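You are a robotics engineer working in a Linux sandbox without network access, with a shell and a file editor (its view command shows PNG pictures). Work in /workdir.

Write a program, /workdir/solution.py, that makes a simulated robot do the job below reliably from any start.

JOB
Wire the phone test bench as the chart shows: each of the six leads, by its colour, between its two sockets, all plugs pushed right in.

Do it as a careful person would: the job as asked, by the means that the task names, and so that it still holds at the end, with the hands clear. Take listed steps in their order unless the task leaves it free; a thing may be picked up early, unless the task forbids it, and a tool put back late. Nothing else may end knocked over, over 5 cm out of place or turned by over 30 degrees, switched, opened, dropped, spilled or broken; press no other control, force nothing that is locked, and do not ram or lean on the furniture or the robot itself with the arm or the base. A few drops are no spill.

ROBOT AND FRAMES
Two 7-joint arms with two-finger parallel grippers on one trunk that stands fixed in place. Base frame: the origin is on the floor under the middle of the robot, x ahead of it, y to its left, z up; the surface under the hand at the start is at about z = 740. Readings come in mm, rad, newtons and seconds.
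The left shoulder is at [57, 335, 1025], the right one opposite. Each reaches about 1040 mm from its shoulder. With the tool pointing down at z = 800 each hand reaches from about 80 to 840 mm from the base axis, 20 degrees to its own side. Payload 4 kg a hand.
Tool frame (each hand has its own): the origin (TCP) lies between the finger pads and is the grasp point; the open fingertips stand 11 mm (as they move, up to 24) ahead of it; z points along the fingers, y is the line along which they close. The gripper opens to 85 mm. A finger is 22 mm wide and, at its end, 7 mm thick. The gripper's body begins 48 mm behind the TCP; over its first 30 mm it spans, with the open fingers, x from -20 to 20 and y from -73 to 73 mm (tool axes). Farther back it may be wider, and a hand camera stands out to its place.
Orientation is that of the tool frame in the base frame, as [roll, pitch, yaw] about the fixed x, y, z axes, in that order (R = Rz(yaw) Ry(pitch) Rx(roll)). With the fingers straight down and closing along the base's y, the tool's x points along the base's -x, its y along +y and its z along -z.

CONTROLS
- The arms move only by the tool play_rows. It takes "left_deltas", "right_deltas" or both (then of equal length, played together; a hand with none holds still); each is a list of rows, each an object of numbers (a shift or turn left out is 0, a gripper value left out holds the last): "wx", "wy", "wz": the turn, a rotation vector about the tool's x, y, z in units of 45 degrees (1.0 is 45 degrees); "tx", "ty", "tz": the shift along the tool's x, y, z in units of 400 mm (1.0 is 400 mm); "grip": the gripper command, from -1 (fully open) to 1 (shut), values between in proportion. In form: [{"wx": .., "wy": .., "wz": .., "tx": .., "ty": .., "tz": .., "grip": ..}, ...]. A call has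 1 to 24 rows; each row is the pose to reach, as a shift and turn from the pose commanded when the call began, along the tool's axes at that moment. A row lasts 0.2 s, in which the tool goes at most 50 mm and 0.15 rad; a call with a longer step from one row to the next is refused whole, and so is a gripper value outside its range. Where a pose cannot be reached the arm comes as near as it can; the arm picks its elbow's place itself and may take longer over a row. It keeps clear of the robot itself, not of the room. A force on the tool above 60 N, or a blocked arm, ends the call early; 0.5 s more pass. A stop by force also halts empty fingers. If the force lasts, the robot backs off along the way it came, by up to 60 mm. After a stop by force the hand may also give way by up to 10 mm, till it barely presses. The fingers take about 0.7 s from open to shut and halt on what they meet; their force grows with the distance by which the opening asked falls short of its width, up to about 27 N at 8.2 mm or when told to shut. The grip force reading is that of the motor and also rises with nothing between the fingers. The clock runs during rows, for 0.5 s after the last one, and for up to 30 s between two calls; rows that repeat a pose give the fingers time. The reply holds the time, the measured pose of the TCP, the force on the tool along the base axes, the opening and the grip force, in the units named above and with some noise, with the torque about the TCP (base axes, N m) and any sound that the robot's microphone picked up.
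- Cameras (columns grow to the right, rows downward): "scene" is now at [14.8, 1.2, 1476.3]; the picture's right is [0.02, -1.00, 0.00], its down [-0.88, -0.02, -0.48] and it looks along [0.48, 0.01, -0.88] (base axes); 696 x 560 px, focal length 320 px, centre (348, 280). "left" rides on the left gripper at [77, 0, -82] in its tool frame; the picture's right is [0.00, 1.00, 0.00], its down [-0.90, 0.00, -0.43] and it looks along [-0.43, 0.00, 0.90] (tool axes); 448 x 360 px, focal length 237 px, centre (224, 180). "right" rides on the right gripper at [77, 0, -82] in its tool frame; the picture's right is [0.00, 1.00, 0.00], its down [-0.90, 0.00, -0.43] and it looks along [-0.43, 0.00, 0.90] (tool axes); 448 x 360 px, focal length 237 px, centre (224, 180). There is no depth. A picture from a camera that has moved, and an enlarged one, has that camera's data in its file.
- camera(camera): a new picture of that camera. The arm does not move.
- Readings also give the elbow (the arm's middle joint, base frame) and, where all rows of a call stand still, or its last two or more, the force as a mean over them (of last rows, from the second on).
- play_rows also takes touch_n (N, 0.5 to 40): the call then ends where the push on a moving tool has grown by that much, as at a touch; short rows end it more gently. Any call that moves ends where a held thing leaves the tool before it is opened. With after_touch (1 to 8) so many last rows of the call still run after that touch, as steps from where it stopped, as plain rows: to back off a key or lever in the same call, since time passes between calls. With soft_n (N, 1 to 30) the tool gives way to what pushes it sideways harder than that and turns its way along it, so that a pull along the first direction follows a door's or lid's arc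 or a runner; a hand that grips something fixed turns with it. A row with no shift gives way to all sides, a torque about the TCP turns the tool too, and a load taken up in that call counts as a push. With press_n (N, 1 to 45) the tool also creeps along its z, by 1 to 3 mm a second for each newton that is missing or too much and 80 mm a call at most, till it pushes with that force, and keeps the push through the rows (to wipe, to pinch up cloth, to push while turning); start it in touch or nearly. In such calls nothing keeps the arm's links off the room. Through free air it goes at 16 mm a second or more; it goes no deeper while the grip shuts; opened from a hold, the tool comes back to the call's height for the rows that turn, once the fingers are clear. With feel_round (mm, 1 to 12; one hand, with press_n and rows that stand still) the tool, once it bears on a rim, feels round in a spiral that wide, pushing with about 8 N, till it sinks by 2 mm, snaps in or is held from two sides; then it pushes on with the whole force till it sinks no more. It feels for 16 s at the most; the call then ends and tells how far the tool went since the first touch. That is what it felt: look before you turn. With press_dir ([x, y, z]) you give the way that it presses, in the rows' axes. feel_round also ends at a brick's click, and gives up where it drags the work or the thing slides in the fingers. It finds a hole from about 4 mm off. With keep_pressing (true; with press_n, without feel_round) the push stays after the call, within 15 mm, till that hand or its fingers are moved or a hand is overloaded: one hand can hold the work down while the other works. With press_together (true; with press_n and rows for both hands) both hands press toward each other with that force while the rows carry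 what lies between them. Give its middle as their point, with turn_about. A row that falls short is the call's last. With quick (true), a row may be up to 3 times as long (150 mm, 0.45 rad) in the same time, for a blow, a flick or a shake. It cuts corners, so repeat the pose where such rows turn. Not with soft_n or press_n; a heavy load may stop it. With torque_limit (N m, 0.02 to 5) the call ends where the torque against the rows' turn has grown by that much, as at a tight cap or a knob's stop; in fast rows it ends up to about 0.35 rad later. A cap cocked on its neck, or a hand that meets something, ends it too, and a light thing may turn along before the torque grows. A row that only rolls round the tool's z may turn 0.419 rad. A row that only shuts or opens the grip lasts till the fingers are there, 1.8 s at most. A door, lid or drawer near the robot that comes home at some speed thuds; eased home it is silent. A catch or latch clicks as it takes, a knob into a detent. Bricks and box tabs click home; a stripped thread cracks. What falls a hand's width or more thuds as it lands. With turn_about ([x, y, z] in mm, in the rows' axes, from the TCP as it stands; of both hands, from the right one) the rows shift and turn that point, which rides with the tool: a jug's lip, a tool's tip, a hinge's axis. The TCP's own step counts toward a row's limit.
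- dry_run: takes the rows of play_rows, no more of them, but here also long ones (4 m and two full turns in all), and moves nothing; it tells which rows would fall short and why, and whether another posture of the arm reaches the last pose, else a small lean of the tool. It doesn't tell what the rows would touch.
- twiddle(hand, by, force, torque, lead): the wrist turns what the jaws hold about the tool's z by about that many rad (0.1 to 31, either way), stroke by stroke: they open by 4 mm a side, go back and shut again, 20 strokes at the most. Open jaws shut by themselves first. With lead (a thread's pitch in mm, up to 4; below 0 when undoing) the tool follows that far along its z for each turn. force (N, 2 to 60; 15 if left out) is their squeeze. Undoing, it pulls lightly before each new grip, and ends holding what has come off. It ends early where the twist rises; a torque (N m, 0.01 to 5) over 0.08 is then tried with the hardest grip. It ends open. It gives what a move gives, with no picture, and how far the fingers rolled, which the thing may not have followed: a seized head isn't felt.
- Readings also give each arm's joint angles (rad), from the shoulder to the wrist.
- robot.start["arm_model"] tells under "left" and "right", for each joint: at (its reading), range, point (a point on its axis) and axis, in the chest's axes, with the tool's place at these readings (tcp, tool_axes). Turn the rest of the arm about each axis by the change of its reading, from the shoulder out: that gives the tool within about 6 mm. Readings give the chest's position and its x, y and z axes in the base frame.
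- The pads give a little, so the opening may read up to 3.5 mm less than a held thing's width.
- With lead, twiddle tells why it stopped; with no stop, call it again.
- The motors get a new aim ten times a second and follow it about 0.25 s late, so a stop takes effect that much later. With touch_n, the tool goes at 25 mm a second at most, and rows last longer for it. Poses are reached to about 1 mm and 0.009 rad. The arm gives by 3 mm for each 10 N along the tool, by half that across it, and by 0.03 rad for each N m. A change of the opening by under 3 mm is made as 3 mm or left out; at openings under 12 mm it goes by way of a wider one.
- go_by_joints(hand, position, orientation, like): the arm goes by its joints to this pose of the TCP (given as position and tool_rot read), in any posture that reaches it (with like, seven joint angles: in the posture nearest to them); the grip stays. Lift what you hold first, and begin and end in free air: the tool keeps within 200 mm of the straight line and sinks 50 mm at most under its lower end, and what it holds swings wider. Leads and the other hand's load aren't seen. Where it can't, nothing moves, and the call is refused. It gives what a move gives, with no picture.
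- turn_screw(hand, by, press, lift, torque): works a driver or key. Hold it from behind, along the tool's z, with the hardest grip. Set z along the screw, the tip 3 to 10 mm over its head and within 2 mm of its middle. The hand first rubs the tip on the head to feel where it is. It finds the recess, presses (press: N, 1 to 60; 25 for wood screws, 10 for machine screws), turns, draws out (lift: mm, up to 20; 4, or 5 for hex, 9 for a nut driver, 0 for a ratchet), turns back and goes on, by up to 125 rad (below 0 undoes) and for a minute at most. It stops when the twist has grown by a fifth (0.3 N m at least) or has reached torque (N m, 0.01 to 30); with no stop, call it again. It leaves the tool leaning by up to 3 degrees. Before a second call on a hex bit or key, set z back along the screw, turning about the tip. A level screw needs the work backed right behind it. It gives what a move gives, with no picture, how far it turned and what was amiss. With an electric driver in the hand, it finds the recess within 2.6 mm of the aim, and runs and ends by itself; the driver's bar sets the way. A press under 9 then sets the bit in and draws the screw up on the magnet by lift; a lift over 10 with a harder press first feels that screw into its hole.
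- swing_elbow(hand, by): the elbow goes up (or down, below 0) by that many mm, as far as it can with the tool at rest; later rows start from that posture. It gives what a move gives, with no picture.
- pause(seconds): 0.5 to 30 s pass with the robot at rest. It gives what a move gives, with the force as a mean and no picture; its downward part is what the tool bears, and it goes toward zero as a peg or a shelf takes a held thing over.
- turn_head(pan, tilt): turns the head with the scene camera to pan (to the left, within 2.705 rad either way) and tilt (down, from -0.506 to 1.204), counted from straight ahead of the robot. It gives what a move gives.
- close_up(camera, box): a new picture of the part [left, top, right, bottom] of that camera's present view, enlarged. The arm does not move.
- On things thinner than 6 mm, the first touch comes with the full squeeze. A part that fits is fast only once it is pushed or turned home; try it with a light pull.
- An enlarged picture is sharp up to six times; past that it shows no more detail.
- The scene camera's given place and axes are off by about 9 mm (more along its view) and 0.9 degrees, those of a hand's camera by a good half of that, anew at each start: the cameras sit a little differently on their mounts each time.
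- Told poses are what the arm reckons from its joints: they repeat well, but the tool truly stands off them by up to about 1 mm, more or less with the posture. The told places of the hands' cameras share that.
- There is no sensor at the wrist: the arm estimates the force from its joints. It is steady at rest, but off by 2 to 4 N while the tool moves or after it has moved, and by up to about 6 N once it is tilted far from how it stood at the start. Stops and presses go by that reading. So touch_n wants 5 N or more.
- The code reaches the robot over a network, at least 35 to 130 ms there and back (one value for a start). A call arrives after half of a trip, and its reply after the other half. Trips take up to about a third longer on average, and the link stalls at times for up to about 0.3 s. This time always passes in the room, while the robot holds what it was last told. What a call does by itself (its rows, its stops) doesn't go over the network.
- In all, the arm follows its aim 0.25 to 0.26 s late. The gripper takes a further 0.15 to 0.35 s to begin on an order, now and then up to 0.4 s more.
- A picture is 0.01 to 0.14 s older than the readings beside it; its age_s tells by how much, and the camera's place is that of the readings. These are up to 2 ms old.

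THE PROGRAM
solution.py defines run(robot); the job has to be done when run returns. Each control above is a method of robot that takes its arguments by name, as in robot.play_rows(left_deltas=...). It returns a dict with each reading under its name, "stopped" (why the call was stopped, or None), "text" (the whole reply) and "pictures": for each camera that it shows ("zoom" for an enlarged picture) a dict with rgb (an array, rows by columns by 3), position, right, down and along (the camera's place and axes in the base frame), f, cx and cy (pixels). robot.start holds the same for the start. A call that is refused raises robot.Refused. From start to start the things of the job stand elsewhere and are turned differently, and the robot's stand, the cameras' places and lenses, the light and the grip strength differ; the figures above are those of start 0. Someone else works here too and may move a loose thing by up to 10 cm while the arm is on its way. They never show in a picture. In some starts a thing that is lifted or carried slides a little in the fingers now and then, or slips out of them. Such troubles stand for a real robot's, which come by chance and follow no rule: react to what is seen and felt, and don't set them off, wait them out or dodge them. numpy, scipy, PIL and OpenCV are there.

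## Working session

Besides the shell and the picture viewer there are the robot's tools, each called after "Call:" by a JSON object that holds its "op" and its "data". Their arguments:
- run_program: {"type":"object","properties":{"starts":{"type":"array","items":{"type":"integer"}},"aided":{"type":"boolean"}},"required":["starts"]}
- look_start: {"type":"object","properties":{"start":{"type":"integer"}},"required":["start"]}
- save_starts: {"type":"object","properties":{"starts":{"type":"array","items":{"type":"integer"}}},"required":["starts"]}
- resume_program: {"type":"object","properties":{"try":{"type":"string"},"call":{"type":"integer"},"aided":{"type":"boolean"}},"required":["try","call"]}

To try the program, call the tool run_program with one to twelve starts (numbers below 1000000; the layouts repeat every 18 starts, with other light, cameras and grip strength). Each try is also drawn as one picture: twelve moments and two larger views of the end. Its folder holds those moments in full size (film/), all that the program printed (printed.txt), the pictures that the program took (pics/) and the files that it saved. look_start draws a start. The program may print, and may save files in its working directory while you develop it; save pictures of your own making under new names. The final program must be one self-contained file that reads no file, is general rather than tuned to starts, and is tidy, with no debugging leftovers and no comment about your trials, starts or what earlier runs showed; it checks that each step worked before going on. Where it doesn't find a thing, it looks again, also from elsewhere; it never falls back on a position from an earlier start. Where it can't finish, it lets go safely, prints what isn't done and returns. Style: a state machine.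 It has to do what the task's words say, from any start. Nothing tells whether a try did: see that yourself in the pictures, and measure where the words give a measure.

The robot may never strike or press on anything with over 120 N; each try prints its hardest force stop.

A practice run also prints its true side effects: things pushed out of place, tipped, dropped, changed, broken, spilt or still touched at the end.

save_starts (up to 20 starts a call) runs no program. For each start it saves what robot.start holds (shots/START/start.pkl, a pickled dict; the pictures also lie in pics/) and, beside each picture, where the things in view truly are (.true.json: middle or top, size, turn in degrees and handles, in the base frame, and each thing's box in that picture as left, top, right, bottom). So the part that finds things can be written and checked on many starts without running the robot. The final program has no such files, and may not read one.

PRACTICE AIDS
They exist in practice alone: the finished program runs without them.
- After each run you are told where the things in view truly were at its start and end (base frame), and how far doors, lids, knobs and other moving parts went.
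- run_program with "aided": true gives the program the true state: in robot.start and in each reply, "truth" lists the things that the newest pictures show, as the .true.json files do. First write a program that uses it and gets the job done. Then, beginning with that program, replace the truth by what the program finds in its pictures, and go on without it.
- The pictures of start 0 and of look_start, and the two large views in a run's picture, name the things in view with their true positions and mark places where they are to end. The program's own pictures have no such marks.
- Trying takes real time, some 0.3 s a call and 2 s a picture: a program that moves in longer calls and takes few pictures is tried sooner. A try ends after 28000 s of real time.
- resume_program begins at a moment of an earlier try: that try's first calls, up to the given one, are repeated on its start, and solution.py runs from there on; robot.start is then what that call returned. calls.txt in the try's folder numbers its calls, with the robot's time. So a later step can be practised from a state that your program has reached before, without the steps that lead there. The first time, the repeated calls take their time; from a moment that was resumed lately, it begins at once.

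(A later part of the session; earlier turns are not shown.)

View /tmp/a.png

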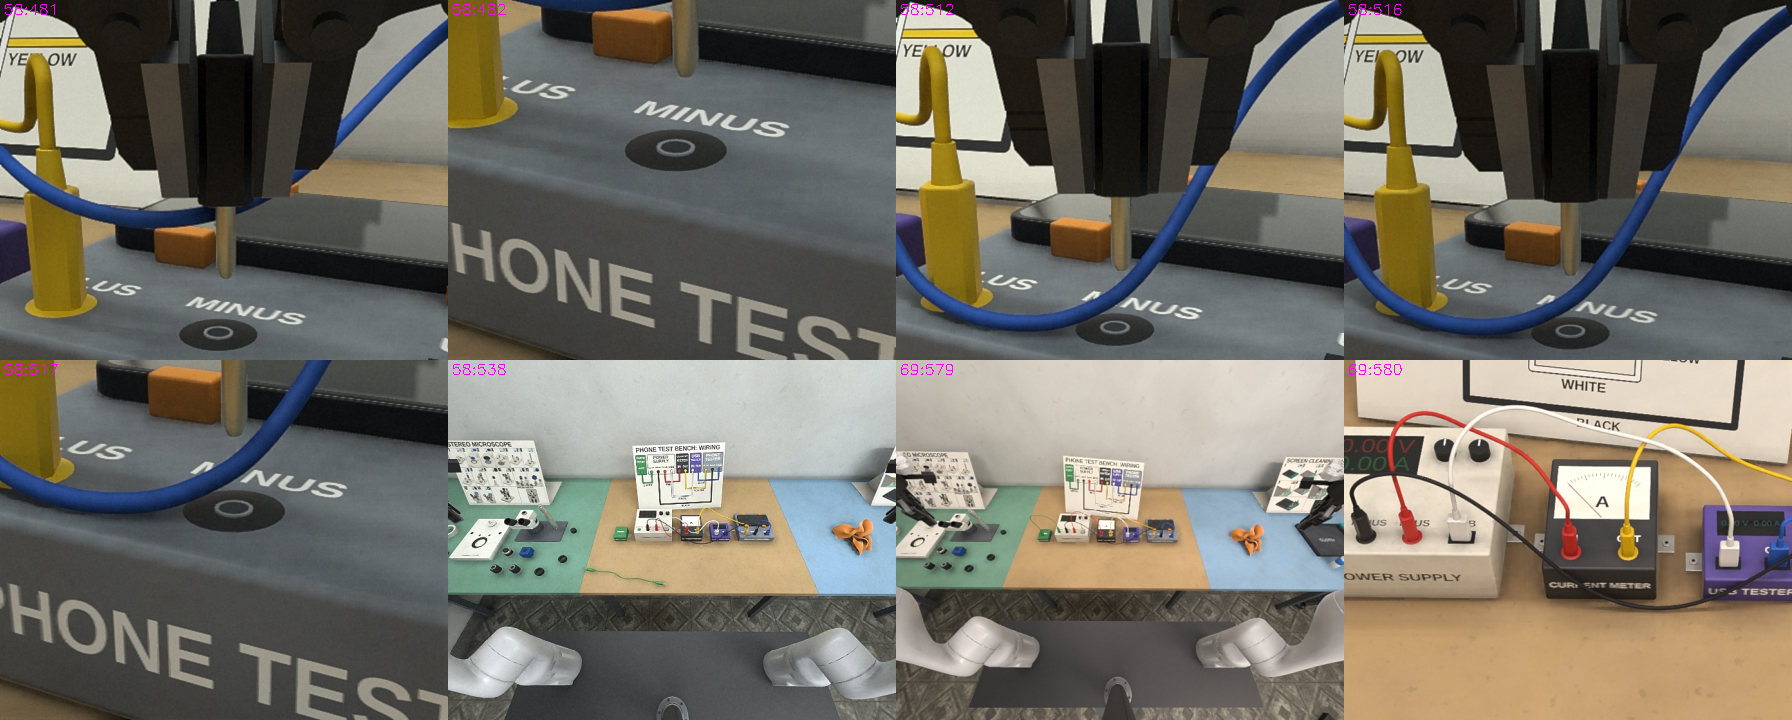

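```bash
cd /workdir/dev; wc -l src/*; cat src/55_hand.py
```

```text
   216 src/10_base.py
   312 src/20_arm.py
   183 src/30_bench.py
   173 src/40_plugs.py
   151 src/45_table.py
   174 src/50_plan.py
   413 src/55_hand.py
   283 src/60_job.py
  1905 total


# -------------------------------------------------------------- handling one plug

SNAG = 14.0   # a carried lead that pulls this hard (N) has caught on something

# Where to feel for a hole: along the camera's view, which is less sure, and across it.
POKES = ([(along, 0.0) for along in (0, -1.5, 1.5, -3.0, 3.0)]
         + list(product((-0.8, 0.8, -2.3, 2.3), (0.9, -0.9))) + [(-4.5, 0.0), (4.5, 0.0)])
# How far past the rim the hand aims in a poke, and how deep the tip then sinks into a hole.
POKE_TESTS = {"banana": ((4.0, 0.35), (6.5, 2.5)),
              "usb_a": ((4.0, 0.35), (7.5, 1.9)),
              "usb_c": ((6.5, 0.7), (10.0, 2.0))}


class Handling:
    """One arm's work on one plug, from looking at it to letting go of it."""

    def __init__(self, transfer, planner):
        self.transfer, self.planner = transfer, planner
        self.table, self.bench = planner.table, planner.bench
        self.arm, self.plug, self.socket = transfer.arm, transfer.plug, transfer.socket
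        self.shape = SHAPES[self.plug.kind]
        self.width = upright_frame(self.plug)[1]
        self.held = None       # the plug's pose in the tool's frame
        self.roll = 0.0        # how far it is rolled within that pose (degrees)
        self.misjudged = 0.0   # how much farther out it has been felt than seen
        self.seat = None       # its pose once it is home
        self.unloaded = None   # the force reading just before it meets the socket
        self.sprang = 0.0      # how far it came up again after the last push
        self.way_back = []     # the stations by which it was brought from the table
        self.let_go_at = None  # the tool's pose when it let go of the plug in its socket

    # ---- looking

    def sight(self, points, margin):
        """A close-up of the points from the hand, ready for fitting, and the tool's pose in it."""
        picture, tool = self.arm.look(np.vstack([cube_round(point, margin) for point in points]))
        return Sight(picture, self.plug.colour, self.arm.cameras.gain[self.arm.name]), tool

    def viewpoints(self):
        """Two poses near the hand from which its camera sees the plug from either side."""
        arm, ahead = self.arm, unit(self.plug.pose.R[:, 0] * (1, 1, 0))
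        left = np.cross(Z, ahead)
        past_fingers = np.tan(np.radians(self.transfer.lean - 32))
        share, rise, side = np.array(list(product((1, 0.5, 0), (0, 40), range(-100, 101, 20)))).T
        back = share * (38 + (HOVER + rise) * past_fingers)
        p = arm.aim.p + np.column_stack([side, back, rise]) @ np.array([left, -ahead, Z])
        R = np.broadcast_to(arm.aim.R, (len(p), 3, 3))
        q, miss = arm.chain.solve(np.tile(arm.joints, (len(p), 1)), p, R, 6)
        free = (miss < 0.01) & (arm.chain.margin(q) > 0.03) & (arm.room.hand_clearance(p, R, 30.0) > 8)
        free &= arm.body_clearance(q) > 0
        costs = np.where(free, 0, 1e3) + 100 * (1 - share) + rise / 2 + np.abs(side) / 4
        costs += np.maximum(p[:, 0] - self.bench.origin[0] + 60, 0) / 2
        pairs = costs[:, None] + costs + 2 * np.abs(np.abs(side[:, None] - side) - 120)
        if pairs.min() >= 1e3:
            raise Trouble("there is no room to look at the plug")
        return [Pose(p[i], R[i]) for i in np.unravel_index(pairs.argmin(), pairs.shape)]

    def measure(self):
        """From over the plug, find its exact pose from two sides."""
        arm, rough = self.arm, self.plug
        hover, middle, pictures = arm.aim, rough.pose.at(-12, 0, 0), []
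        for view in self.viewpoints():
            arm.move(view, gap=self.width + OPENING, rest=2)
            pictures.append(arm.look(cube_round(middle + 5 * Z, (32, 32, 8)))[0])
        arm.move(hover)
        self.balance(pictures)
        sights = [Sight(picture, rough.colour, arm.cameras.gain[arm.name]) for picture in pictures]
        pose = self.match(sights, rough.pose)
        if is_reversed(sights, rough.kind, pose):
            pose = self.match(sights, rough.pose @ Pose(-self.shape.length * X, turn(Z, 180)))
            note('  flipped')  #DBG
        pose, score = fit_plug(sights, rough.kind, pose, (3, 3, 3, 8, 8, 8), (1.2, 0.8, 0.6, 0.6))
        level = Pose(np.r_[pose.p[:2], rough.pose.p[2]], axes_from(pose.R[:, 0] * (1, 1, 0), pose.R[:, 2]))
        flat, flat_score = fit_plug(sights, rough.kind, level, (3, 3, 1, 8, 0.2, 8), (2, 1.2, 0.8, 0.6, 0.6))
        note('  fine', pose.p - self.bench.origin, pose.R[2], round(score, 2), 'moved', pose.p - rough.pose.p, 'flat', flat.p[2] - self.bench.origin[2], round(flat_score, 2))  #DBG
        if flat_score > score - 0.04:
            pose, score = flat, flat_score
        if score < 0.42:
            raise Trouble(f"the {rough.colour} plug is not where it was seen")
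        self.plug = rough._replace(pose=pose, score=score)
        self.width = upright_frame(self.plug)[1]

    def match(self, sights, lying):
        """The plug's best fit among poses that look alike from the head: flat, or propped up on a cord."""
        kind, middle, fits = self.plug.kind, lying.at(-12, 0, 0), []
        rise = (self.table.eye - middle) / (self.table.eye - middle)[2]
        for height, pitch in ((0, 0), (5, 15), (12, 5), (14, 35), (26, 20), (40, 45)):
            for roll in (0, 45) if kind == "banana" else (0, 45, -45, 90):
                guess = Pose(middle + height * rise, lying.R @ turn(Y, pitch) @ turn(X, roll))
                pose, score = fit_plug(sights, kind, guess @ Pose(12 * X, np.eye(3)),
                                       (8, 8, 8, 15, 15, 15), (7, 5, 3.5, 2.5, 1.5, 1))
                under_table = self.bench.origin[2] - pose.at(plug_parts(kind)[0])[:, 2].min()
                fits.append((score - 0.1 * max(under_table - 1, 0) - 0.04 * bool(roll), pose))
            if height and max(score for score, _ in fits) > 0.8:
                break
        return max(fits, key=lambda fit: fit[0])[1]

    def balance(self, pictures):
        """Take the hand camera's colour balance from the table top in its pictures."""
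        grid = level_grid(self.bench.origin + (TABLE_EDGE + 10, -450, 0), (220, 900), 5.0)
        colours = np.concatenate([picture.sample(grid)[picture.shows(grid)] for picture in pictures])
        colours = colours[colours[:, 0] > 1.2 * colours[:, 2] + 10]
        if len(colours) > 30:
            self.arm.cameras.gain[self.arm.name] = TABLE_PAINT / np.median(colours, axis=0)

    # ---- taking and carrying

    def grip(self, transfer):
        """Come down on the plug and shut the fingers on it."""
        arm, grasp = self.arm, transfer.grasp
        self.transfer, self.seat = transfer, transfer.seat
        arm.move(grasp + Z * HOVER, grasp + Z * 16, stride=20, gap=self.width + OPENING, rest=2)
        sight = self.sight([self.plug.pose.at(-12, 0, 0)], 24)[0]
        level = upright_frame(self.plug)[0]
        roll = heading_of((level.R.T @ self.plug.pose.R)[1:, 1])
        pose, score = fit_plug([sight], self.plug.kind, level, (3, 3, 0.5, 3, 1, 4), (3, 2, 1, 0.6), roll)
        shift = (pose.at(-12, 0, 0) - level.at(-12, 0, 0)) * (1, 1, 0)
        if score < 0.35:
            raise Trouble("the plug has moved")
        grasp = grasp + shift
        stop = arm.play(arm.rows_through([grasp + Z * 8, grasp], 3, 0.05) + [grasp], touch_n=7)
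        if stop and arm.pose.p[2] > grasp.p[2] + 4.5:
            raise Trouble("something is in the fingers' way")
        self.shut()
        pose = arm.pose.inverse() @ pose
        self.held = Pose(pose.p * (1, 0, 1), axes_from(pose.R[:, 0] * (1, 0, 1), X))
        self.roll = 90 * (self.width != self.shape.width) + 45 * (self.plug.kind == "banana" and arm.gap > 12)
        self.way_back = [grasp + 2 * Z]
        note('  grip', transfer.lean, round(transfer.cost, 1), arm.gap, shift, round(score, 2), stop, self.held.p)  #DBG

    def shut(self):
        self.arm.set_gap(0)
        if not -2.0 < self.arm.gap - self.width < (2.8 if self.plug.kind == "banana" else 1.4):
            raise Trouble(f"the fingers stand {self.arm.gap} mm apart on a plug of {self.width} mm")

    @property
    def holding(self):
        return bool(self.way_back) and self.let_go_at is None and self.arm.gap > self.width - 3

    def check_hold(self):
        """See where the plug sits in the fingers now; sideways only while its tip is in view."""
        arm, kind, pin = self.arm, self.plug.kind, self.shape.pin
        if not self.holding:
            raise Trouble(f"the {self.plug.colour} plug slipped out of the fingers")
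        sight, tool = self.sight((arm.pose @ self.held).at([(pin + 4, 0, 0), (-self.shape.length, 0, 0)]), 9)
        along, sideways = self.held.R[:, 0], self.held.R[:, 1]
        tip_in_view = np.linalg.norm((tool @ self.held).p - self.seat.p) > pin + 5
        old = self.held  #DBG
        if tip_in_view:
            centred = Pose(self.held.p * (1, 0, 1), self.held.R)
            arm.middles.append(side_seen(sight, kind, tool @ centred))
            self.held = centred + np.median(arm.middles) * sideways
        self.held += slide_seen(sight, kind, tool @ (self.held - self.misjudged * along), self.roll) * along
        if tip_in_view:
            self.held += 0.8 * tip_seen(sight, kind, tool @ self.held, self.roll) * sideways
        note('  hold', rel(old, self.held)[:3], round(arm.middles[-1], 1), arm.gap, arm.force)  #DBG

    def carry(self):
        """Lift the plug and bring it upright in front of its socket."""
        lifted, middle, front = self.transfer.carry
        self.arm.move(lifted, stride=12, rest=2, touch_n=SNAG)
        self.way_back.append(lifted)
        self.check_hold()
        for station in (middle, front):
            self.arm.move(station, stride=12, swing=0.08, rest=0, touch_n=SNAG)
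            self.way_back.append(station)

    def cord_starts(self):
        """The way that the held end of the cord takes from the table to the socket."""
        path = [self.transfer.grasp]
        for station in self.transfer.carry + [self.tool_for(self.shape.pin + 14)]:
            path += path[-1].steps_to(station, 6, None)
        return [(pose @ self.held).at(CORD_START) for pose in path]

    def lay_out(self, spots):
        """Let the lead hang over one of the spots, lower its free plug onto the table, and draw the cord straight."""
        arm, front = self.arm, self.transfer.carry[-1]
        for spot in spots:
            for lean, yaw in product((0, 20, 40, 60), (0, 35, -35, 70, -70)):
                axes = turn(Z, yaw) @ front.R @ turn(Y, -lean)
                top = Pose(spot + (CHART[self.plug.colour].length + 45) * Z - axes @ self.held.at(CORD_START), axes)
                landing = top.steps_to(front, 4, None)[0]
                landing.p[2] = min(landing.p[2], top.p[2] - 110)
                if arm.can_follow(arm.rows_through([top, landing, front], 40, 0.2), self.width):
                    note('  lay', spot - self.bench.origin, lean, yaw, len(arm.robot.log))  #DBG
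                    arm.move(top, stride=12, rest=10, touch_n=SNAG)
                    arm.move(landing, front, stride=10, rest=0)
                    return
        raise Trouble(f"there is no room to lay out the {self.plug.colour} lead")

    def put_back(self):
        """Return the plug to the table by the way it came, and set it down by touch."""
        while len(self.way_back) > 1 and self.holding:
            self.arm.move(self.way_back.pop(), stride=8, swing=0.08, rest=0)
        if self.holding:
            self.arm.play(self.arm.rows_through([self.way_back.pop()], 5, 0.08), touch_n=7)

    # ---- plugging in

    def tool_for(self, height):
        """The tool's pose that holds the plug this high over its seat."""
        return (self.seat + height * Z) @ self.held.inverse()

    @property
    def height(self):
        return (self.arm.pose @ self.held).p[2] - self.seat.p[2]

    @property
    def home(self):
        return self.arm.snapped and self.height < 0.7

    def arch_cord(self):
        """Lift the plug high and bring it down again, so that its cord stands in an arch and does not sag."""
        arm, front = self.arm, self.arm.aim
        for rise in (90, 65):
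            if arm.can_follow(front.steps_to(front + rise * Z, 5, None), self.width):
                note('  arch', rise)  #DBG
                arm.play(arm.rows_through([front + rise * Z], 8, 0.1) + [front + rise * Z] * 3, touch_n=7)
                arm.move(front, stride=8, rest=0)
                return

    def step_over(self):
        """Come to the socket from above, so as not to sweep another lead's cord onto it."""
        stations = [self.arm.aim + 35 * Z, self.tool_for(65)]
        if self.arm.can_follow(self.arm.rows_through(stations + [self.tool_for(30)], 20, 0.1), self.width):
            self.arm.move(*stations, stride=8, rest=0, touch_n=SNAG)

    def line_up(self):
        """Hold the plug over its socket, high enough to see into it, and find both in the camera."""
        arm, pin = self.arm, self.shape.pin
        camera_height = (self.tool_for(0) @ arm.mount).p[2] - self.seat.p[2]
        arm.move(self.tool_for(max(pin + 14, 48 - camera_height)), stride=8, rest=2, touch_n=SNAG)
        self.way_back[4:] = [arm.aim]
        self.unloaded, arm.snapped = arm.force, False
        self.check_hold()
        picture = arm.look(cube_round(self.seat.p, 20))[0]
        reach, step = 7, 0.2
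        response = socket_response(picture, self.seat.p, self.plug.kind, reach, step)
        seen = self.seat.p + np.r_[np.array(np.unravel_index(response.argmax(), response.shape)) * step - reach, 0]
        ray, towards = seen - picture.pose.p, self.seat.R[:, 2]
        seen = seen + ray * ((self.seat.p - seen) @ towards) / (ray @ towards)
        note('  socket', (seen - self.seat.p) @ self.seat.R, round(response.max(), 2))  #DBG
        if response.max() > 0.45:
            self.seat = Pose(seen, self.seat.R)

    def feel_rim(self):
        """Touch the socket beside its hole, to learn at which height the tip meets it."""
        height = self.touch_beside(4)
        if height < -1.2:   # the tip may have slid into the hole
            height = max(height, self.touch_beside(-4))
        note('  rim', round(height, 2), self.arm.force)  #DBG
        if height < -8:
            raise Trouble(f"the {self.plug.colour} plug does not meet its socket")
        self.held += height * self.held.R[:, 0]
        self.misjudged += height

    def touch_beside(self, side):
        """How much higher than expected the tip comes to bear, this far to the side of the hole."""
        arm, pin, aside = self.arm, self.shape.pin, side * self.seat.R[:, 1]
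        arm.move(self.tool_for(pin + 8) + aside, stride=6, rest=0)
        for depth in (-1, 1.5, 3.5, 5.5, 7.5, 9.5):
            arm.press(self.tool_for(pin - depth) + aside)
            if self.height > pin - depth + 2.4:
                break
        height = self.height - pin
        arm.move(self.tool_for(pin + max(height, 0) + 2.5) + aside, stride=3, rest=0)
        return height

    def find_hole(self):
        """Poke lightly about the socket's middle till the tip sinks in.

        A tip that is found well off its expected place belongs to a plug that
        sits askew in the fingers; the hand then turns to set it upright.
        """
        arm, pin = self.arm, self.shape.pin
        middle = self.seat
        for along, across in POKES:
            self.seat = Pose(middle.at(0, across, along - 0.04 * pin), middle.R)
            arm.move(self.tool_for(pin + 2.5), stride=4)
            light, firm = POKE_TESTS[self.plug.kind]
            if self.poke(*light):
                self.seat = Pose(np.r_[(arm.pose @ self.held).p[:2], middle.p[2]], middle.R)
                if self.poke(*firm) or self.plug.kind != "banana" and self.twist(*firm):
                    self.seat = Pose(np.r_[(arm.pose @ self.held).p[:2], middle.p[2]], middle.R)
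                    off = (self.seat.p - middle.p) @ middle.R[:, 2]
                    note('  found', along, across, round(off, 1))  #DBG
                    self.tilt(np.degrees((off - np.clip(off, -1.3, 1.3)) / (pin + 18)))
                    return
            arm.move(self.tool_for(pin + 2.5), stride=3, rest=0)
        raise Trouble(f"the {self.plug.colour} plug does not enter {self.socket}")

    def poke(self, depth, sunk):
        """Aim the tip this far past the rim; whether it then sinks by enough."""
        self.arm.press(self.tool_for(self.shape.pin - depth))
        note('  poke', depth, round(self.shape.pin - self.height, 2), self.arm.force)  #DBG
        return self.shape.pin - self.height >= sunk

    def twist(self, depth, sunk):
        """Poke with the plug turned to either side, in case it sits rolled in the fingers."""
        straight = self.held
        for degrees in (9, -9):
            self.held = straight @ Pose(np.zeros(3), turn(X, degrees))
            note('  twist', degrees)  #DBG
            if self.poke(depth, sunk):
                self.held = straight @ Pose(np.zeros(3), turn(X, degrees / 2))
                return True
        self.held = straight
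        return False

    def tilt(self, degrees):
        """Turn the hand about the plug's tip, under a light push."""
        if abs(degrees) > 1 and not self.arm.snapped:
            height, tip = self.height, Pose(self.shape.pin * X, np.eye(3))
            self.held = self.held @ tip @ Pose(np.zeros(3), turn(Y, degrees)) @ tip.inverse()
            self.arm.press(self.tool_for(height - 3))
            note('  tilt', round(degrees, 1), round(height, 1), round(self.height, 1), self.arm.force - self.unloaded)  #DBG

    def push(self, limit):
        """Push straight down, giving way sideways, till the plug snaps home or the force reaches the limit."""
        arm, give = self.arm, np.zeros(3)
        for height in np.arange(min(self.height - 4, 1), -26, -1.5):
            pose = self.tool_for(height) + give
            arm.play(arm.rows_through([pose], 2, 0.1) + [pose])
            force = arm.force - self.unloaded
            note('  push', round(height, 1), (self.seat.inverse() @ arm.pose @ self.held).p, force, arm.snapped)  #DBG
            astray = np.linalg.norm((arm.pose @ self.held).p[:2] - self.seat.p[:2]) > 3.5
            if force[2] > (14 if self.home else limit - 3 * (self.height > 6.2)) or self.height < -2 or astray:
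                break
            give += 0.2 * (force - np.clip(force, -2.5, 2.5)) * (1, 1, 0)
        pressed = self.height
        arm.move(self.tool_for(pressed), stride=3)
        self.sprang = self.height - pressed
        note('  eased', round(self.height, 2), round(self.sprang, 2))  #DBG

    def wiggle(self, degrees, depth):
        """Rock and twist a jammed plug about the socket's mouth, aiming this far past where it sticks."""
        arm, straight = self.arm, self.held
        twist = 18 if self.plug.kind == "banana" else 4
        for axis, angle in ((Y, -degrees), (X, twist), (Y, degrees), (X, -twist)):
            for share in (1, 0):
                height, mouth = self.height, Pose(self.height * X, np.eye(3))
                self.held = straight @ mouth @ Pose(np.zeros(3), turn(axis, share * angle)) @ mouth.inverse()
                if not self.home and height > -2 and arm.can_follow([self.tool_for(height + 3)], self.width):
                    arm.press(self.tool_for(height - depth))
                    note('  wiggle', 'XYZ'[int(axis[1])], share * angle, round(self.height, 1), arm.force - self.unloaded, arm.snapped)  #DBG

    def push_home(self):
        """Push till the snap is heard; a plug that jams is wiggled, and pushed a little harder."""
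        self.push(19)
        for degrees, depth, limit in ((4, 9.5, 21), (7, 10.5, 24), (4, 13, 30)):
            if self.arm.snapped:
                break
            self.check_hold()
            fingertips = self.tool_for(0).at([(x, 0, FINGER_END) for x in (-FINGER_HALF, FINGER_HALF)])
            if fingertips[:, 2].min() < self.seat.p[2] - 0.5:
                raise Trouble(f"the {self.plug.colour} plug has slid back between the fingers")
            self.wiggle(degrees, depth)
            self.push(limit)
        if not self.arm.snapped:
            raise Trouble(f"the {self.plug.colour} plug does not snap into {self.socket}")
        if not self.home:
            note('  short')  #DBG
            self.wiggle(4, 9.5)
            self.push(19)

    def gap_seen(self, sight):
        """How high over its seat the plug is seen: infinite if it is not found, None if the socket is bare."""
        home, kind = Pose(self.bench.place(self.socket), self.seat.R), self.plug.kind
        fits = [fit_plug([sight], kind, home + gap * Z, (2, 0.3, 0.3, 5, 0.5, 0.5), (2, 1.2, 0.8, 0.8), self.roll)
                for gap in (0, 3, 6)]
        pose, score = fits[np.argmax([score + 0.05 * (i == 0) for i, (_, score) in enumerate(fits)])]
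        bare = socket_response(sight.picture, home.p, kind, 1.2, 0.2).max()
        note('  seated', self.socket, round(pose.p[2] - home.p[2], 1), round(score, 2), round(bare, 2), [(round(float(p.p[2] - home.p[2]), 1), round(s, 2)) for p, s in fits])  #DBG
        if score > 0.35 * bare:
            return pose.p[2] - home.p[2]
        return None if bare > 0.7 else np.inf

    def way_out(self):
        """The stations by which the open fingers leave the standing plug."""
        return [self.let_go_at - 25 * unit(self.let_go_at.R[:, 2] * (1, 1, 0)) + 5 * Z, self.transfer.carry[-1]]

    def let_go(self):
        """Open the fingers and draw the hand back from the socket, out from among the cords."""
        arm = self.arm
        self.seat = Pose(np.r_[(arm.pose @ self.held).p[:2], self.seat.p[2]], self.seat.R)
        as_gripped = self.transfer.grasp.inverse() @ upright_frame(self.plug)[0]
        self.held = as_gripped + (self.held.p - as_gripped.p) * Y
        self.let_go_at = self.tool_for(0)
        arm.set_gap(self.width + 12)
        arm.play(arm.rows_through(self.way_out(), 8, 0.1), touch_n=9)
        arm.withdraw()

    # ---- taking a standing plug again

    def regrip(self):
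        """Go back to the plug by the way the hand left it, and shut the fingers on it."""
        arm, stations = self.arm, self.way_out()[::-1] + [self.let_go_at]
        starts = [stations[0] + shift for shift in (-90 * stations[0].R[:, 2], (-50, 0, 70), (-30, 0, 120))]
        if not any(arm.reach(start, *stations) for start in starts):
            raise Trouble(f"the {arm.name} arm cannot get back to {self.socket}")
        arm.set_gap(self.width + 12)
        arm.move(*stations, stride=8, rest=2, touch_n=9)
        self.unloaded, arm.snapped = arm.force, False
        arm.set_gap(0)
        self.let_go_at = None
        note('  regrip', arm.gap)  #DBG

    def pull_out(self):
        self.arm.move(self.way_back[-1], stride=2.5, rest=2)
        self.check_hold()
        self.arm.move(self.transfer.carry[-1], stride=8, rest=0, touch_n=SNAG)
```

```bash
cd /workdir/dev; cat src/10_base.py; cat src/20_arm.py
```

```text
"""Wire the phone test bench: six leads, twelve plugs, one plug at a time.

The sockets face up and the plugs lie flat.  A plug is therefore taken by its
sides with the hand leaning back over its cord, turned upright, and pushed in
with the hand leaning the other way.  Lengths are in mm, in the base frame
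unless a name says otherwise.
"""
from collections import Counter, namedtuple
from itertools import product

import cv2
import numpy as np
from scipy import ndimage, sparse
from scipy.optimize import least_squares
from scipy.sparse.csgraph import dijkstra
from scipy.spatial.transform import Rotation

# ---------------------------------------------------------------- the equipment

X, Y, Z = np.eye(3)
TABLE_Z = 740.0

# A plug's frame: origin in the middle of the body's front face, x towards the
# tip, y across its width, z through its thickness.
Shape = namedtuple("Shape", "length width height bevel pin pin_width pin_height")
SHAPES = {
    "banana": Shape(27.9, 11.0, 11.0, 1.8, 16.0, 3.8, 3.8),
    "usb_a": Shape(25.9, 16.0, 8.9, 1.2, 8.8, 12.2, 4.6),
    "usb_c": Shape(25.9, 13.0, 8.9, 1.2, 6.8, 8.6, 2.6),
}
NECK = 9.0   # the length of the sleeve between a plug's body and its cord

# The bench's frame: origin on the table under the row of sockets, y along the row.
Socket = namedtuple("Socket", "kind y z")
SOCKETS = {
    "earth point": Socket("banana", 335.0, 30.0),
    "supply earth": Socket("banana", 245.0, 64.0),
    "supply minus": Socket("banana", 207.0, 64.0),
    "supply plus": Socket("banana", 169.0, 64.0),
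    "supply usb": Socket("usb_a", 128.0, 64.0),
    "meter in": Socket("banana", 39.0, 46.0),
    "meter out": Socket("banana", -9.0, 46.0),
    "tester in": Socket("usb_a", -94.0, 31.5),
    "tester out": Socket("usb_a", -136.0, 31.5),
    "phone plus": Socket("banana", -223.0, 33.0),
    "phone minus": Socket("banana", -265.0, 33.0),
    "phone usb": Socket("usb_c", -319.0, 33.0),
}
Case = namedtuple("Case", "right left back height paint")
CASES = [
    Case(308, 362, 45, 30, (70, 130, 85)),
    Case(104, 266, 125, 64, (205, 205, 195)),
    Case(-32, 62, 105, 46, (70, 70, 72)),
    Case(-156, -75, 65, 32, (100, 80, 160)),
    Case(-352, -198, 125, 33, (120, 125, 132)),
]
CASE_FRONT = -17.0
TABLE_EDGE = -265.0
TABLE_PAINT = (185, 152, 108)

# The wiring chart: each lead's two sockets, and the length of its cord.
Lead = namedtuple("Lead", "sockets length")
CHART = {
    "green": Lead(("earth point", "supply earth"), 250.0),
    "red": Lead(("supply plus", "meter in"), 270.0),
    "white": Lead(("supply usb", "tester in"), 345.0),
    "yellow": Lead(("meter out", "phone plus"), 355.0),
    "blue": Lead(("tester out", "phone usb"), 315.0),
    "black": Lead(("supply minus", "phone minus"), 590.0),
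}
COLOUR_OF = {socket: colour for colour, lead in CHART.items() for socket in lead.sockets}
OTHER_END = {lead.sockets[i]: lead.sockets[1 - i] for lead in CHART.values() for i in (0, 1)}


class Trouble(Exception):
    """A step did not work; the state machine decides how to go on."""


# --------------------------------------------------------------------- geometry

def unit(v):
    v = np.asarray(v, float)
    return v / (np.linalg.norm(v, axis=-1, keepdims=True) + 1e-12)


def turn(axis, degrees):
    return Rotation.from_rotvec(np.radians(degrees) * unit(axis)).as_matrix()


def heading_of(direction):
    return np.degrees(np.arctan2(direction[1], direction[0]))


def axes_from(x, z):
    """Right-handed axes with this x, and z as near to the given one as can be."""
    x = unit(x)
    y = unit(np.cross(z, x))
    return np.column_stack([x, y, np.cross(x, y)])


def rotation_vector(matrix):
    v = np.stack([matrix[..., 2, 1] - matrix[..., 1, 2], matrix[..., 0, 2] - matrix[..., 2, 0],
                  matrix[..., 1, 0] - matrix[..., 0, 1]], -1)
    cosine = np.trace(matrix, axis1=-2, axis2=-1) - 1
    return unit(v) * np.arctan2(np.linalg.norm(v, axis=-1), cosine)[..., None]


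class Pose:
    """A position p and axes R."""

    def __init__(self, p, R):
        self.p, self.R = np.asarray(p, float), np.asarray(R, float)

    def __matmul__(self, other):
        return Pose(self.p + self.R @ other.p, self.R @ other.R)

    def __add__(self, shift):
        return Pose(self.p + shift, self.R)

    def __sub__(self, shift):
        return Pose(self.p - shift, self.R)

    def inverse(self):
        return Pose(-self.R.T @ self.p, self.R.T)

    def at(self, *points):
        """Where a point, given as x, y, z, or an array of points of this frame is."""
        return self.p + np.asarray(points if len(points) == 3 else points[0], float) @ self.R.T

    def steps_to(self, other, stride, swing):
        """Evenly spaced poses up to the other one, or that many if swing is None."""
        twist = Rotation.from_matrix(self.R.T @ other.R).as_rotvec()
        count = stride if swing is None else int(np.ceil(max(
            np.linalg.norm(other.p - self.p) / stride, np.linalg.norm(twist) / swing, 1e-3)))
        shares = np.arange(1, count + 1) / count
        turns = Rotation.from_rotvec(shares[:, None] * twist).as_matrix()
        return [Pose(self.p + s * (other.p - self.p), self.R @ T) for s, T in zip(shares, turns)]


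DOWN = axes_from(-X, -Z)


# --------------------------------------------------------------------- pictures

class Picture:
    """A picture with its camera's pose, which can be set right by a calibration."""

    def __init__(self, data, error=np.zeros(6)):
        self.data = data
        self.rgb = np.asarray(data["rgb"])[..., :3]
        self.focal, self.centre = data["f"], np.array([data["cx"], data["cy"]])
        self.size = np.array(self.rgb.shape[1::-1])
        axes = np.column_stack([data["right"], data["down"], data["along"]])
        self.told = Pose(data["position"], Rotation.from_matrix(axes).as_matrix())
        self.pose = self.told @ Pose(error[:3], Rotation.from_rotvec(error[3:]).as_matrix())

    def project(self, points):
        local = (np.asarray(points, float) - self.pose.p) @ self.pose.R
        return self.focal * local[..., :2] / np.maximum(local[..., 2:], 1.0) + self.centre

    def shows(self, points, border=0.0):
        pixels = self.project(points)
        return np.all((pixels > border) & (pixels < self.size - border), axis=-1)

    def mm_per_pixel(self, point):
        return (point - self.pose.p) @ self.pose.R[:, 2] / self.focal

    def sample(self, points, image=None):
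        """The image's values where a two-dimensional array of points appears."""
        return sample(self.rgb if image is None else image, self.project(points))


def sample(image, pixels):
    where = (pixels - 0.5).astype(np.float32)
    return cv2.remap(image, where, None, cv2.INTER_LINEAR, borderMode=cv2.BORDER_REPLICATE)


def level_grid(corner, size, step):
    """Points of a level rectangle; the first index runs along x, the second along y."""
    xs, ys = np.arange(0, size[0] + 1e-6, step), np.arange(0, size[1] + 1e-6, step)
    return corner + xs[:, None, None] * X + ys[None, :, None] * Y


def edge_field(image, blur, floor):
    """Each pixel's edge direction as (cos 2a, sin 2a), of length near 1 on a clear edge."""
    smooth = cv2.GaussianBlur(np.sqrt(image.astype(np.float32)), (0, 0), blur)
    down, right = np.gradient(smooth, axis=(0, 1))
    field = np.stack([(right ** 2 - down ** 2).sum(-1), (2 * right * down).sum(-1)], -1)
    return field / (np.linalg.norm(field, axis=-1, keepdims=True) + floor)


class Cameras:
    """Takes pictures and keeps what is known of each camera's mounting error."""

    def __init__(self, robot):
        self.robot = robot
        self.error = {name: np.zeros(6) for name in ("scene", "left", "right")}
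        self.gain = {name: np.ones(3) for name in self.error}

    def whole(self, name):
        return Picture(self.robot.camera(camera=name)["pictures"][name], self.error[name])

    def enlarge(self, name, view, points):
        """A close-up of the part of that camera's present view that holds the points."""
        pixels = view.project(points)
        low, high = pixels.min(0), pixels.max(0)
        half = view.size * np.clip(np.max((high - low) / view.size), 1 / 6, 1) / 2
        middle = np.clip((low + high) / 2, half, view.size - half)
        box = [round(float(v), 1) for v in np.r_[middle - half, middle + half]]
        return Picture(self.robot.close_up(camera=name, box=box)["pictures"]["zoom"], self.error[name])


def cube_round(point, half):
    return point + np.array(list(product((-1, 1), repeat=3))) * half


# ------------------------------------------------------------- arms and the room

FINGER_END = 23.5     # how far the nearly shut fingertips stand ahead of the TCP
FINGER_HALF = 11.0    # half a finger's width
OPENING = 14.0        # how much wider than a plug the fingers come down
PARKING = np.array([-1.1, 0.3, -0.6, 1.4, 0.17, 1.5, 1.3])   # out of the head camera's way
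JOINT_ROOM = np.array([1.0, 1.0, 1.0, 2.5, 1.0, 1.5, 1.0])   # weights of the joints' margins


def hand_balls(gap):
    """Balls (x, y, z, radius) in the tool frame that cover the hand; the fingertips first."""
    half = gap / 2
    fingers = [(7, half + 4, 19.5, 4), (6, half + 7, 10, 6.5), (6, half + 7, -5, 7),
               (6, half + 11, -22, 10), (4, half + 25, -27, 10), (5, half / 2 + 42, -46, 13),
               (4, half / 4 + 55, -66, 12)]
    balls = [(sx * x, sy * y, z, r) for x, y, z, r in fingers for sx in (-1, 1) for sy in (-1, 1)]
    for side in (-1, 1):
        balls += [(0, 20 * side, -66, 22), (-44, 9 * side, -92, 14), (-44, 9 * side, -110, 14),
                  (56, 24 * side, -152, 28)]
    balls += [(0, 0, -95, 34), (0, 0, -125, 39), (0, 0, -165, 41), (0, 0, -210, 46), (0, 0, -255, 48),
              (81, 0, -98, 19), (55, 0, -113, 11)]
    return np.array(balls, float)


class Chain:
    """An arm's kinematics, for one posture or for an array of them."""

    def __init__(self, start, name):
        model = start["arm_model"][name]
        chest = Pose(start["chest position"], np.array(start["chest axes"]).T)
        self.rest, self.limits = np.array(model["at"]), np.array(model["range"])
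        self.points, self.axes = chest.at(model["point"]), unit(np.array(model["axis"]) @ chest.R.T)
        self.tool = chest @ Pose(model["tcp"], Rotation.from_matrix(np.array(model["tool_axes"]).T).as_matrix())
        self.cross = np.array([np.cross(axis, -np.eye(3)) for axis in self.axes])

    def forward(self, q):
        """The tool's position and axes, and each joint's point and axis."""
        change = (np.asarray(q, float) - self.rest)[..., None, None]
        turns = np.eye(3) + np.sin(change) * self.cross + (1 - np.cos(change)) * (self.cross @ self.cross)
        R = np.broadcast_to(np.eye(3), change.shape[:-3] + (3, 3))
        shift, points, axes = 0.0, [], []
        for i in range(7):
            points.append(R @ self.points[i] + shift)
            axes.append(R @ self.axes[i])
            R = R @ turns[..., i, :, :]
            shift = points[-1] - R @ self.points[i]
        return R @ self.tool.p + shift, R @ self.tool.R, np.stack(points, -2), np.stack(axes, -2)

    def solve(self, q, p, R, rounds, bounded=False):
        """Least joint motion to a pose, as the arm does it: postures, and how far they miss."""
        for _ in range(rounds):
            at, axes_now, points, axes = self.forward(q)
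            columns = np.concatenate([np.cross(axes, at[..., None, :] - points) / 300, axes], -1)
            miss = np.concatenate([(p - at) / 300, rotation_vector(R @ axes_now.swapaxes(-1, -2))], -1)
            normal = columns.swapaxes(-1, -2) @ columns + 5e-4 * np.eye(6)
            step = (columns @ np.linalg.solve(normal, miss[..., None]))[..., 0]
            q = q + step / np.maximum(1, 2 * np.abs(step).max(-1, keepdims=True))
            if bounded:
                q = np.clip(q, *self.limits.T)
        return q, np.linalg.norm(miss, axis=-1)

    def margin(self, q):
        """How far a posture is from the joints' ends and from a straight elbow (rad)."""
        room = np.minimum(q - self.limits[:, 0], self.limits[:, 1] - q) * JOINT_ROOM
        return np.minimum(room.min(-1), q[..., 3] - 0.3)

    def balls(self, q):
        """Balls that cover the upper arm and the forearm."""
        points = self.forward(q)[2]
        shoulder, elbow, wrist = points[..., 1:2, :], points[..., 3:4, :], points[..., 5:6, :]
        shares = np.array([[0.35], [0.68], [1.0]])
        centres = np.concatenate([shoulder + shares * (elbow - shoulder), elbow + shares * (wrist - elbow)], -2)
        return centres, np.full(6, 58.0)


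class Room:
    """What hands and arms have to keep clear of, as boxes (low corner, high corner)."""

    def __init__(self):
        self.boxes = np.array([[(-90, -90, 0), (90, 90, 1600)]], float)

    def furnish(self, origin, plugged):
        """Put in the instruments, the standing plugs, the chart and the next workplaces."""
        boxes = [[(CASE_FRONT, c.right, 0), (c.back, c.left, c.height)] for c in CASES]
        boxes += [[(78, 108, 0), (108, 166, 80)], [(40, -352, 0), (125, -198, 47)],
                  [(170, -1500, 0), (500, -620, 320)], [(150, 560, 0), (500, 1500, 320)],
                  [(TABLE_EDGE, 545, 0), (500, 1500, 50)], [(-90, 590, 0), (500, 1500, 230)],
                  [(-110, -1500, 0), (500, -600, 80)]]
        boxes += [[(125 + step, -310, 0), (500, 340, 50 + 1.75 * step)] for step in range(0, 150, 30)]
        for name in plugged:
            socket = SOCKETS[name]
            boxes.append([(-6, socket.y - 8, 0), (6, socket.y + 8, socket.z + 42)])
        self.boxes = np.concatenate([self.boxes[:1], np.array(boxes, float) + origin])

    def clearance(self, centres, radii, table=True):
        """The least gap between the balls (last axis but one of centres) and the room."""
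        flat = centres.reshape(-1, 3)
        low, high = flat.min(0) - radii.max() - 60, flat.max(0) + radii.max() + 60
        gaps = centres[..., 2] - TABLE_Z if table else np.full(centres.shape[:-1], 1e3)
        for box in self.boxes[np.all((self.boxes[:, 0] < high) & (self.boxes[:, 1] > low), axis=1)]:
            outside = np.maximum(np.maximum(box[0] - centres, centres - box[1]), 0)
            gaps = np.minimum(gaps, np.sqrt((outside ** 2).sum(-1)))
        return (gaps - radii).min(-1)

    def hand_clearance(self, p, R, gap):
        """The same for a hand at these poses; its fingers may come down to the table."""
        balls = hand_balls(gap)
        centres = p[..., None, :] + balls[:, :3] @ R.swapaxes(-1, -2)
        return np.minimum(self.clearance(centres[..., :12, :], balls[:12, 3], table=False),
                          self.clearance(centres[..., 12:, :], balls[12:, 3]))


class Arm:
    """One arm: its readings, the pose last commanded, and its moves."""

    def __init__(self, robot, name, room, cameras):
        self.robot, self.name, self.room, self.cameras = robot, name, room, cameras
        self.side = 1 if name == "left" else -1
        self.chain = Chain(robot.start, name)
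        self.reading = robot.start
        self.aim = self.pose
        self.first_picture = robot.start["pictures"][name]
        self.mount = self.pose.inverse() @ Picture(self.first_picture).told
        self.other = None
        self.parked = False
        self.snapped = False   # whether a plug has been heard to snap home
        self.middles = []      # how far to the side the camera has seen the middle of the jaws

    @property
    def pose(self):
        rot = Rotation.from_euler("xyz", self.reading[self.name + "_tool_rot"])
        return Pose(self.reading[self.name + "_position"], rot.as_matrix())

    @property
    def joints(self):
        return np.array(self.reading[self.name + "_joint angles"])

    @property
    def gap(self):
        return self.reading[self.name + "_finger_gap"]

    @property
    def force(self):
        return np.array(self.reading[self.name + "_wrist_force"])

    def play(self, poses, gap=None, **options):
        """Go through the poses, one a row; returns why the arm stopped short, or None."""
        for first in range(0, len(poses), 20):
            part, rows = poses[first:first + 20], []
            for pose in part:
                step = self.aim.inverse() @ pose
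                values = np.r_[step.p / 400, Rotation.from_matrix(step.R).as_rotvec() / (np.pi / 4)]
                rows.append(dict(zip(("tx", "ty", "tz", "wx", "wy", "wz"), map(float, values))))
                if gap is not None:
                    rows[-1]["grip"] = float(np.clip(1 - gap / 42.5, -1, 1))
            self.reading = self.robot.play_rows(**{self.name + "_deltas": rows}, **options)
            self.parked = False
            self.snapped |= "snap" in str(self.reading.get("heard"))
            self.aim = self.pose if self.reading["stopped"] else part[-1]
            if self.reading["stopped"]:
                return self.reading["stopped"]
        return None

    def rows_through(self, stations, stride, swing):
        poses = [self.aim]
        for station in stations:
            poses += poses[-1].steps_to(station, stride, swing)
        return poses[1:]

    def move(self, *stations, stride=30.0, swing=0.12, rest=1, gap=None, **options):
        """Move in straight lines through free air, and make sure of having arrived."""
        stop = self.play(self.rows_through(stations, stride, swing) + [stations[-1]] * rest, gap, **options)
        if stop or np.linalg.norm(self.pose.p - stations[-1].p) > 8:
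            self.aim = self.pose
            raise Trouble(f"the {self.name} arm did not arrive: {stop or 'out of reach'}")

    def press(self, pose):
        """Aim at a pose just past a contact; the arm's own give makes the force."""
        self.play(self.rows_through([pose], 1.5, 0.03) + [pose] * 2)

    def set_gap(self, gap):
        self.play([self.aim], gap)

    def look(self, points):
        """A close-up of the points from the hand's camera, and the tool's pose in it."""
        camera = self.pose @ self.mount
        view = dict(self.first_picture, position=camera.p, **dict(zip(("right", "down", "along"), camera.R.T)))
        picture = self.cameras.enlarge(self.name, Picture(view, self.cameras.error[self.name]), points)
        return picture, picture.told @ self.mount.inverse()

    def body_clearance(self, q):
        """The least gap between the arm's links and the room or the other arm."""
        centres, radii = self.chain.balls(q)
        p, R = self.chain.forward(q)[:2]
        hand = p[..., None, :] + np.array([[0, 0, -60.0], [0, 0, -170]]) @ R.swapaxes(-1, -2)
        others = np.vstack([self.other.chain.balls(self.other.joints)[0], self.other.chain.points[:2],
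                            self.other.pose.at([(0, 0, -30), (0, 0, -160)])])
        apart = np.linalg.norm(np.concatenate([centres, hand], -2)[..., None, :] - others, axis=-1)
        return np.minimum(self.room.clearance(centres, radii), apart.min((-1, -2)) - 140)

    def postures(self, p, R, count):
        """Up to count elbow-up postures for each pose: the postures and their poses' indices."""
        rng = np.random.default_rng(count)
        seeds = rng.uniform([-1.2, 0.4, -1.7, 1.0, -2.6, -1.6, -2.6], [1.2, 1.4, 0.7, 2.3, 2.6, 1.6, 2.6],
                            (len(p) * count, 7))
        index = np.repeat(np.arange(len(p)), count)
        q, miss = self.chain.solve(seeds, p[index], R[index], 14, True)
        elbow = self.chain.forward(q)[2][:, 3]
        good = (miss < 2e-3) & (q[:, 1] > 0.15) & (np.abs(q[:, 2]) < 2.0) & (self.chain.margin(q) > 0.08)
        good &= (elbow[:, 2] > TABLE_Z + 270) & (elbow[:, 1] * self.side > 0)
        return q[good], index[good]

    def swing_is_clear(self, start, end):
        """Whether going by the joints from one posture to another keeps off the room."""
        q = start + np.linspace(0, 1, 25)[:, None] * (end - start)
        p, R = self.chain.forward(q)[:2]
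        hand, body = self.room.hand_clearance(p, R, 40.0), self.body_clearance(q)
        lowest = min(p[0, 2], p[-1, 2], TABLE_Z + 200) - 15
        return (hand.min() > min(hand[0], hand[-1], 30) - 8 and p[:, 2].min() > lowest
                and body.min() > min(body[0] - 2, 0))

    def swing(self, posture, depth=0):
        """Go by the joints, in several legs where the arm refuses a long one."""
        p, R = self.chain.forward(posture)[:2]
        angles = Rotation.from_matrix(R).as_euler("xyz")
        try:
            self.reading = self.robot.go_by_joints(hand=self.name, position=p.tolist(),
                                                   orientation=angles.tolist(), like=posture.tolist())
        except self.robot.Refused as refusal:
            if depth == 3:
                raise Trouble(f"the {self.name} arm refuses: {refusal}") from None
            self.swing((self.joints + posture) / 2, depth + 1)
            self.swing(posture, depth + 1)
            return
        self.parked = False
        self.aim = self.pose if self.reading["stopped"] else Pose(p, R)
        if self.reading["stopped"]:
            raise Trouble(f"the {self.name} arm was stopped: {self.reading['stopped']}")

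    def raised(self, posture):
        """The posture after lifting the hand to well above everything on the table."""
        p, R = self.chain.forward(posture)[:2]
        for height in np.linspace(p[2], max(p[2], TABLE_Z + 300), 6):
            higher, miss = self.chain.solve(posture, np.r_[p[:2], height], R, 4)
            if miss > 0.01 or self.chain.margin(higher) < 0.03 or self.body_clearance(higher) < 2:
                break
            posture = higher
        return posture

    def can_follow(self, poses, gap=None, start=None):
        """Whether the arm can go through the poses, from where it is or from a posture.

        With the fingers' gap given, the hand has to keep off the room as well.
        """
        q = self.joints if start is None else start
        for pose in poses:
            q, miss = self.chain.solve(q, pose.p, pose.R, 3)
            if (miss > 0.01 or self.chain.margin(q) < 0.02 or self.body_clearance(q) < 0
                    or gap and self.room.hand_clearance(pose.p, pose.R, gap) < 1):
                return False
        return True

    def withdraw(self):
        """Draw the fingers back out of any loop of cord, feeling for a snag, but never in under the leads."""
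        back = unit(np.minimum(-self.aim.R[:, 2], (0, 1, 1)))
        for direction in (back, unit(back + Z), Z):
            goal = self.aim + 90 * direction
            if self.can_follow(self.aim.steps_to(goal, 4, None), self.gap):
                stop = self.play(self.rows_through([goal], 5, 0.1), touch_n=9)
                note('  withdraw', direction, stop, self.force)  #DBG
                if not stop:
                    return

    def travel(self, posture):
        """Go to a posture through free air, high over the cords, by the first way that is clear."""
        here, high_here, high_there = self.joints, self.raised(self.joints), self.raised(posture)
        low_here, low_there = (int(self.chain.forward(q)[0][2] < TABLE_Z + 170) for q in (here, posture))
        tucked = (high_here + high_there) / 2 - np.array([0, 0.45, 0, 0, 0, 0, 0])
        detours = tucked + np.random.default_rng(0).normal(size=(60, 7)) * np.linspace(0, 0.7, 60)[:, None]
        ways = [[high_here] * low_here + [high_there] * low_there, [high_here, high_there]]
        ways += [[high_here, q, high_there] for q in detours if self.chain.margin(q) > 0.05]
        for way in ways:
            legs = [here] + way + [posture]
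            if all(self.swing_is_clear(a, b) for a, b in zip(legs, legs[1:])):
                for leg in legs[1:]:
                    if np.abs(leg - self.joints).max() > 0.02:
                        self.swing(leg)
                return
        raise Trouble(f"no clear way for the {self.name} arm")

    def reach(self, pose, *onward):
        """Travel to a pose, in the handiest posture that can go on through some stations; False if there is none."""
        q = self.postures(pose.p[None], pose.R[None], 60)[0]
        if not len(q) or self.room.hand_clearance(pose.p, pose.R, 85.0) < 25:
            return False
        path = [step for a, b in zip((pose,) + onward, onward) for step in a.steps_to(b, 40, 0.2)]
        effort = np.abs(q - self.joints).max(1) - 2 * np.minimum(self.chain.margin(q), 0.3)
        for posture in q[np.argsort(effort)]:
            if self.body_clearance(posture) > 15 and self.can_follow(path, start=posture):
                try:
                    self.travel(posture)
                except Trouble:
                    return False
                return True
        return False

    def park(self):
        if not self.parked:
            self.travel(PARKING)
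            self.parked = True
```

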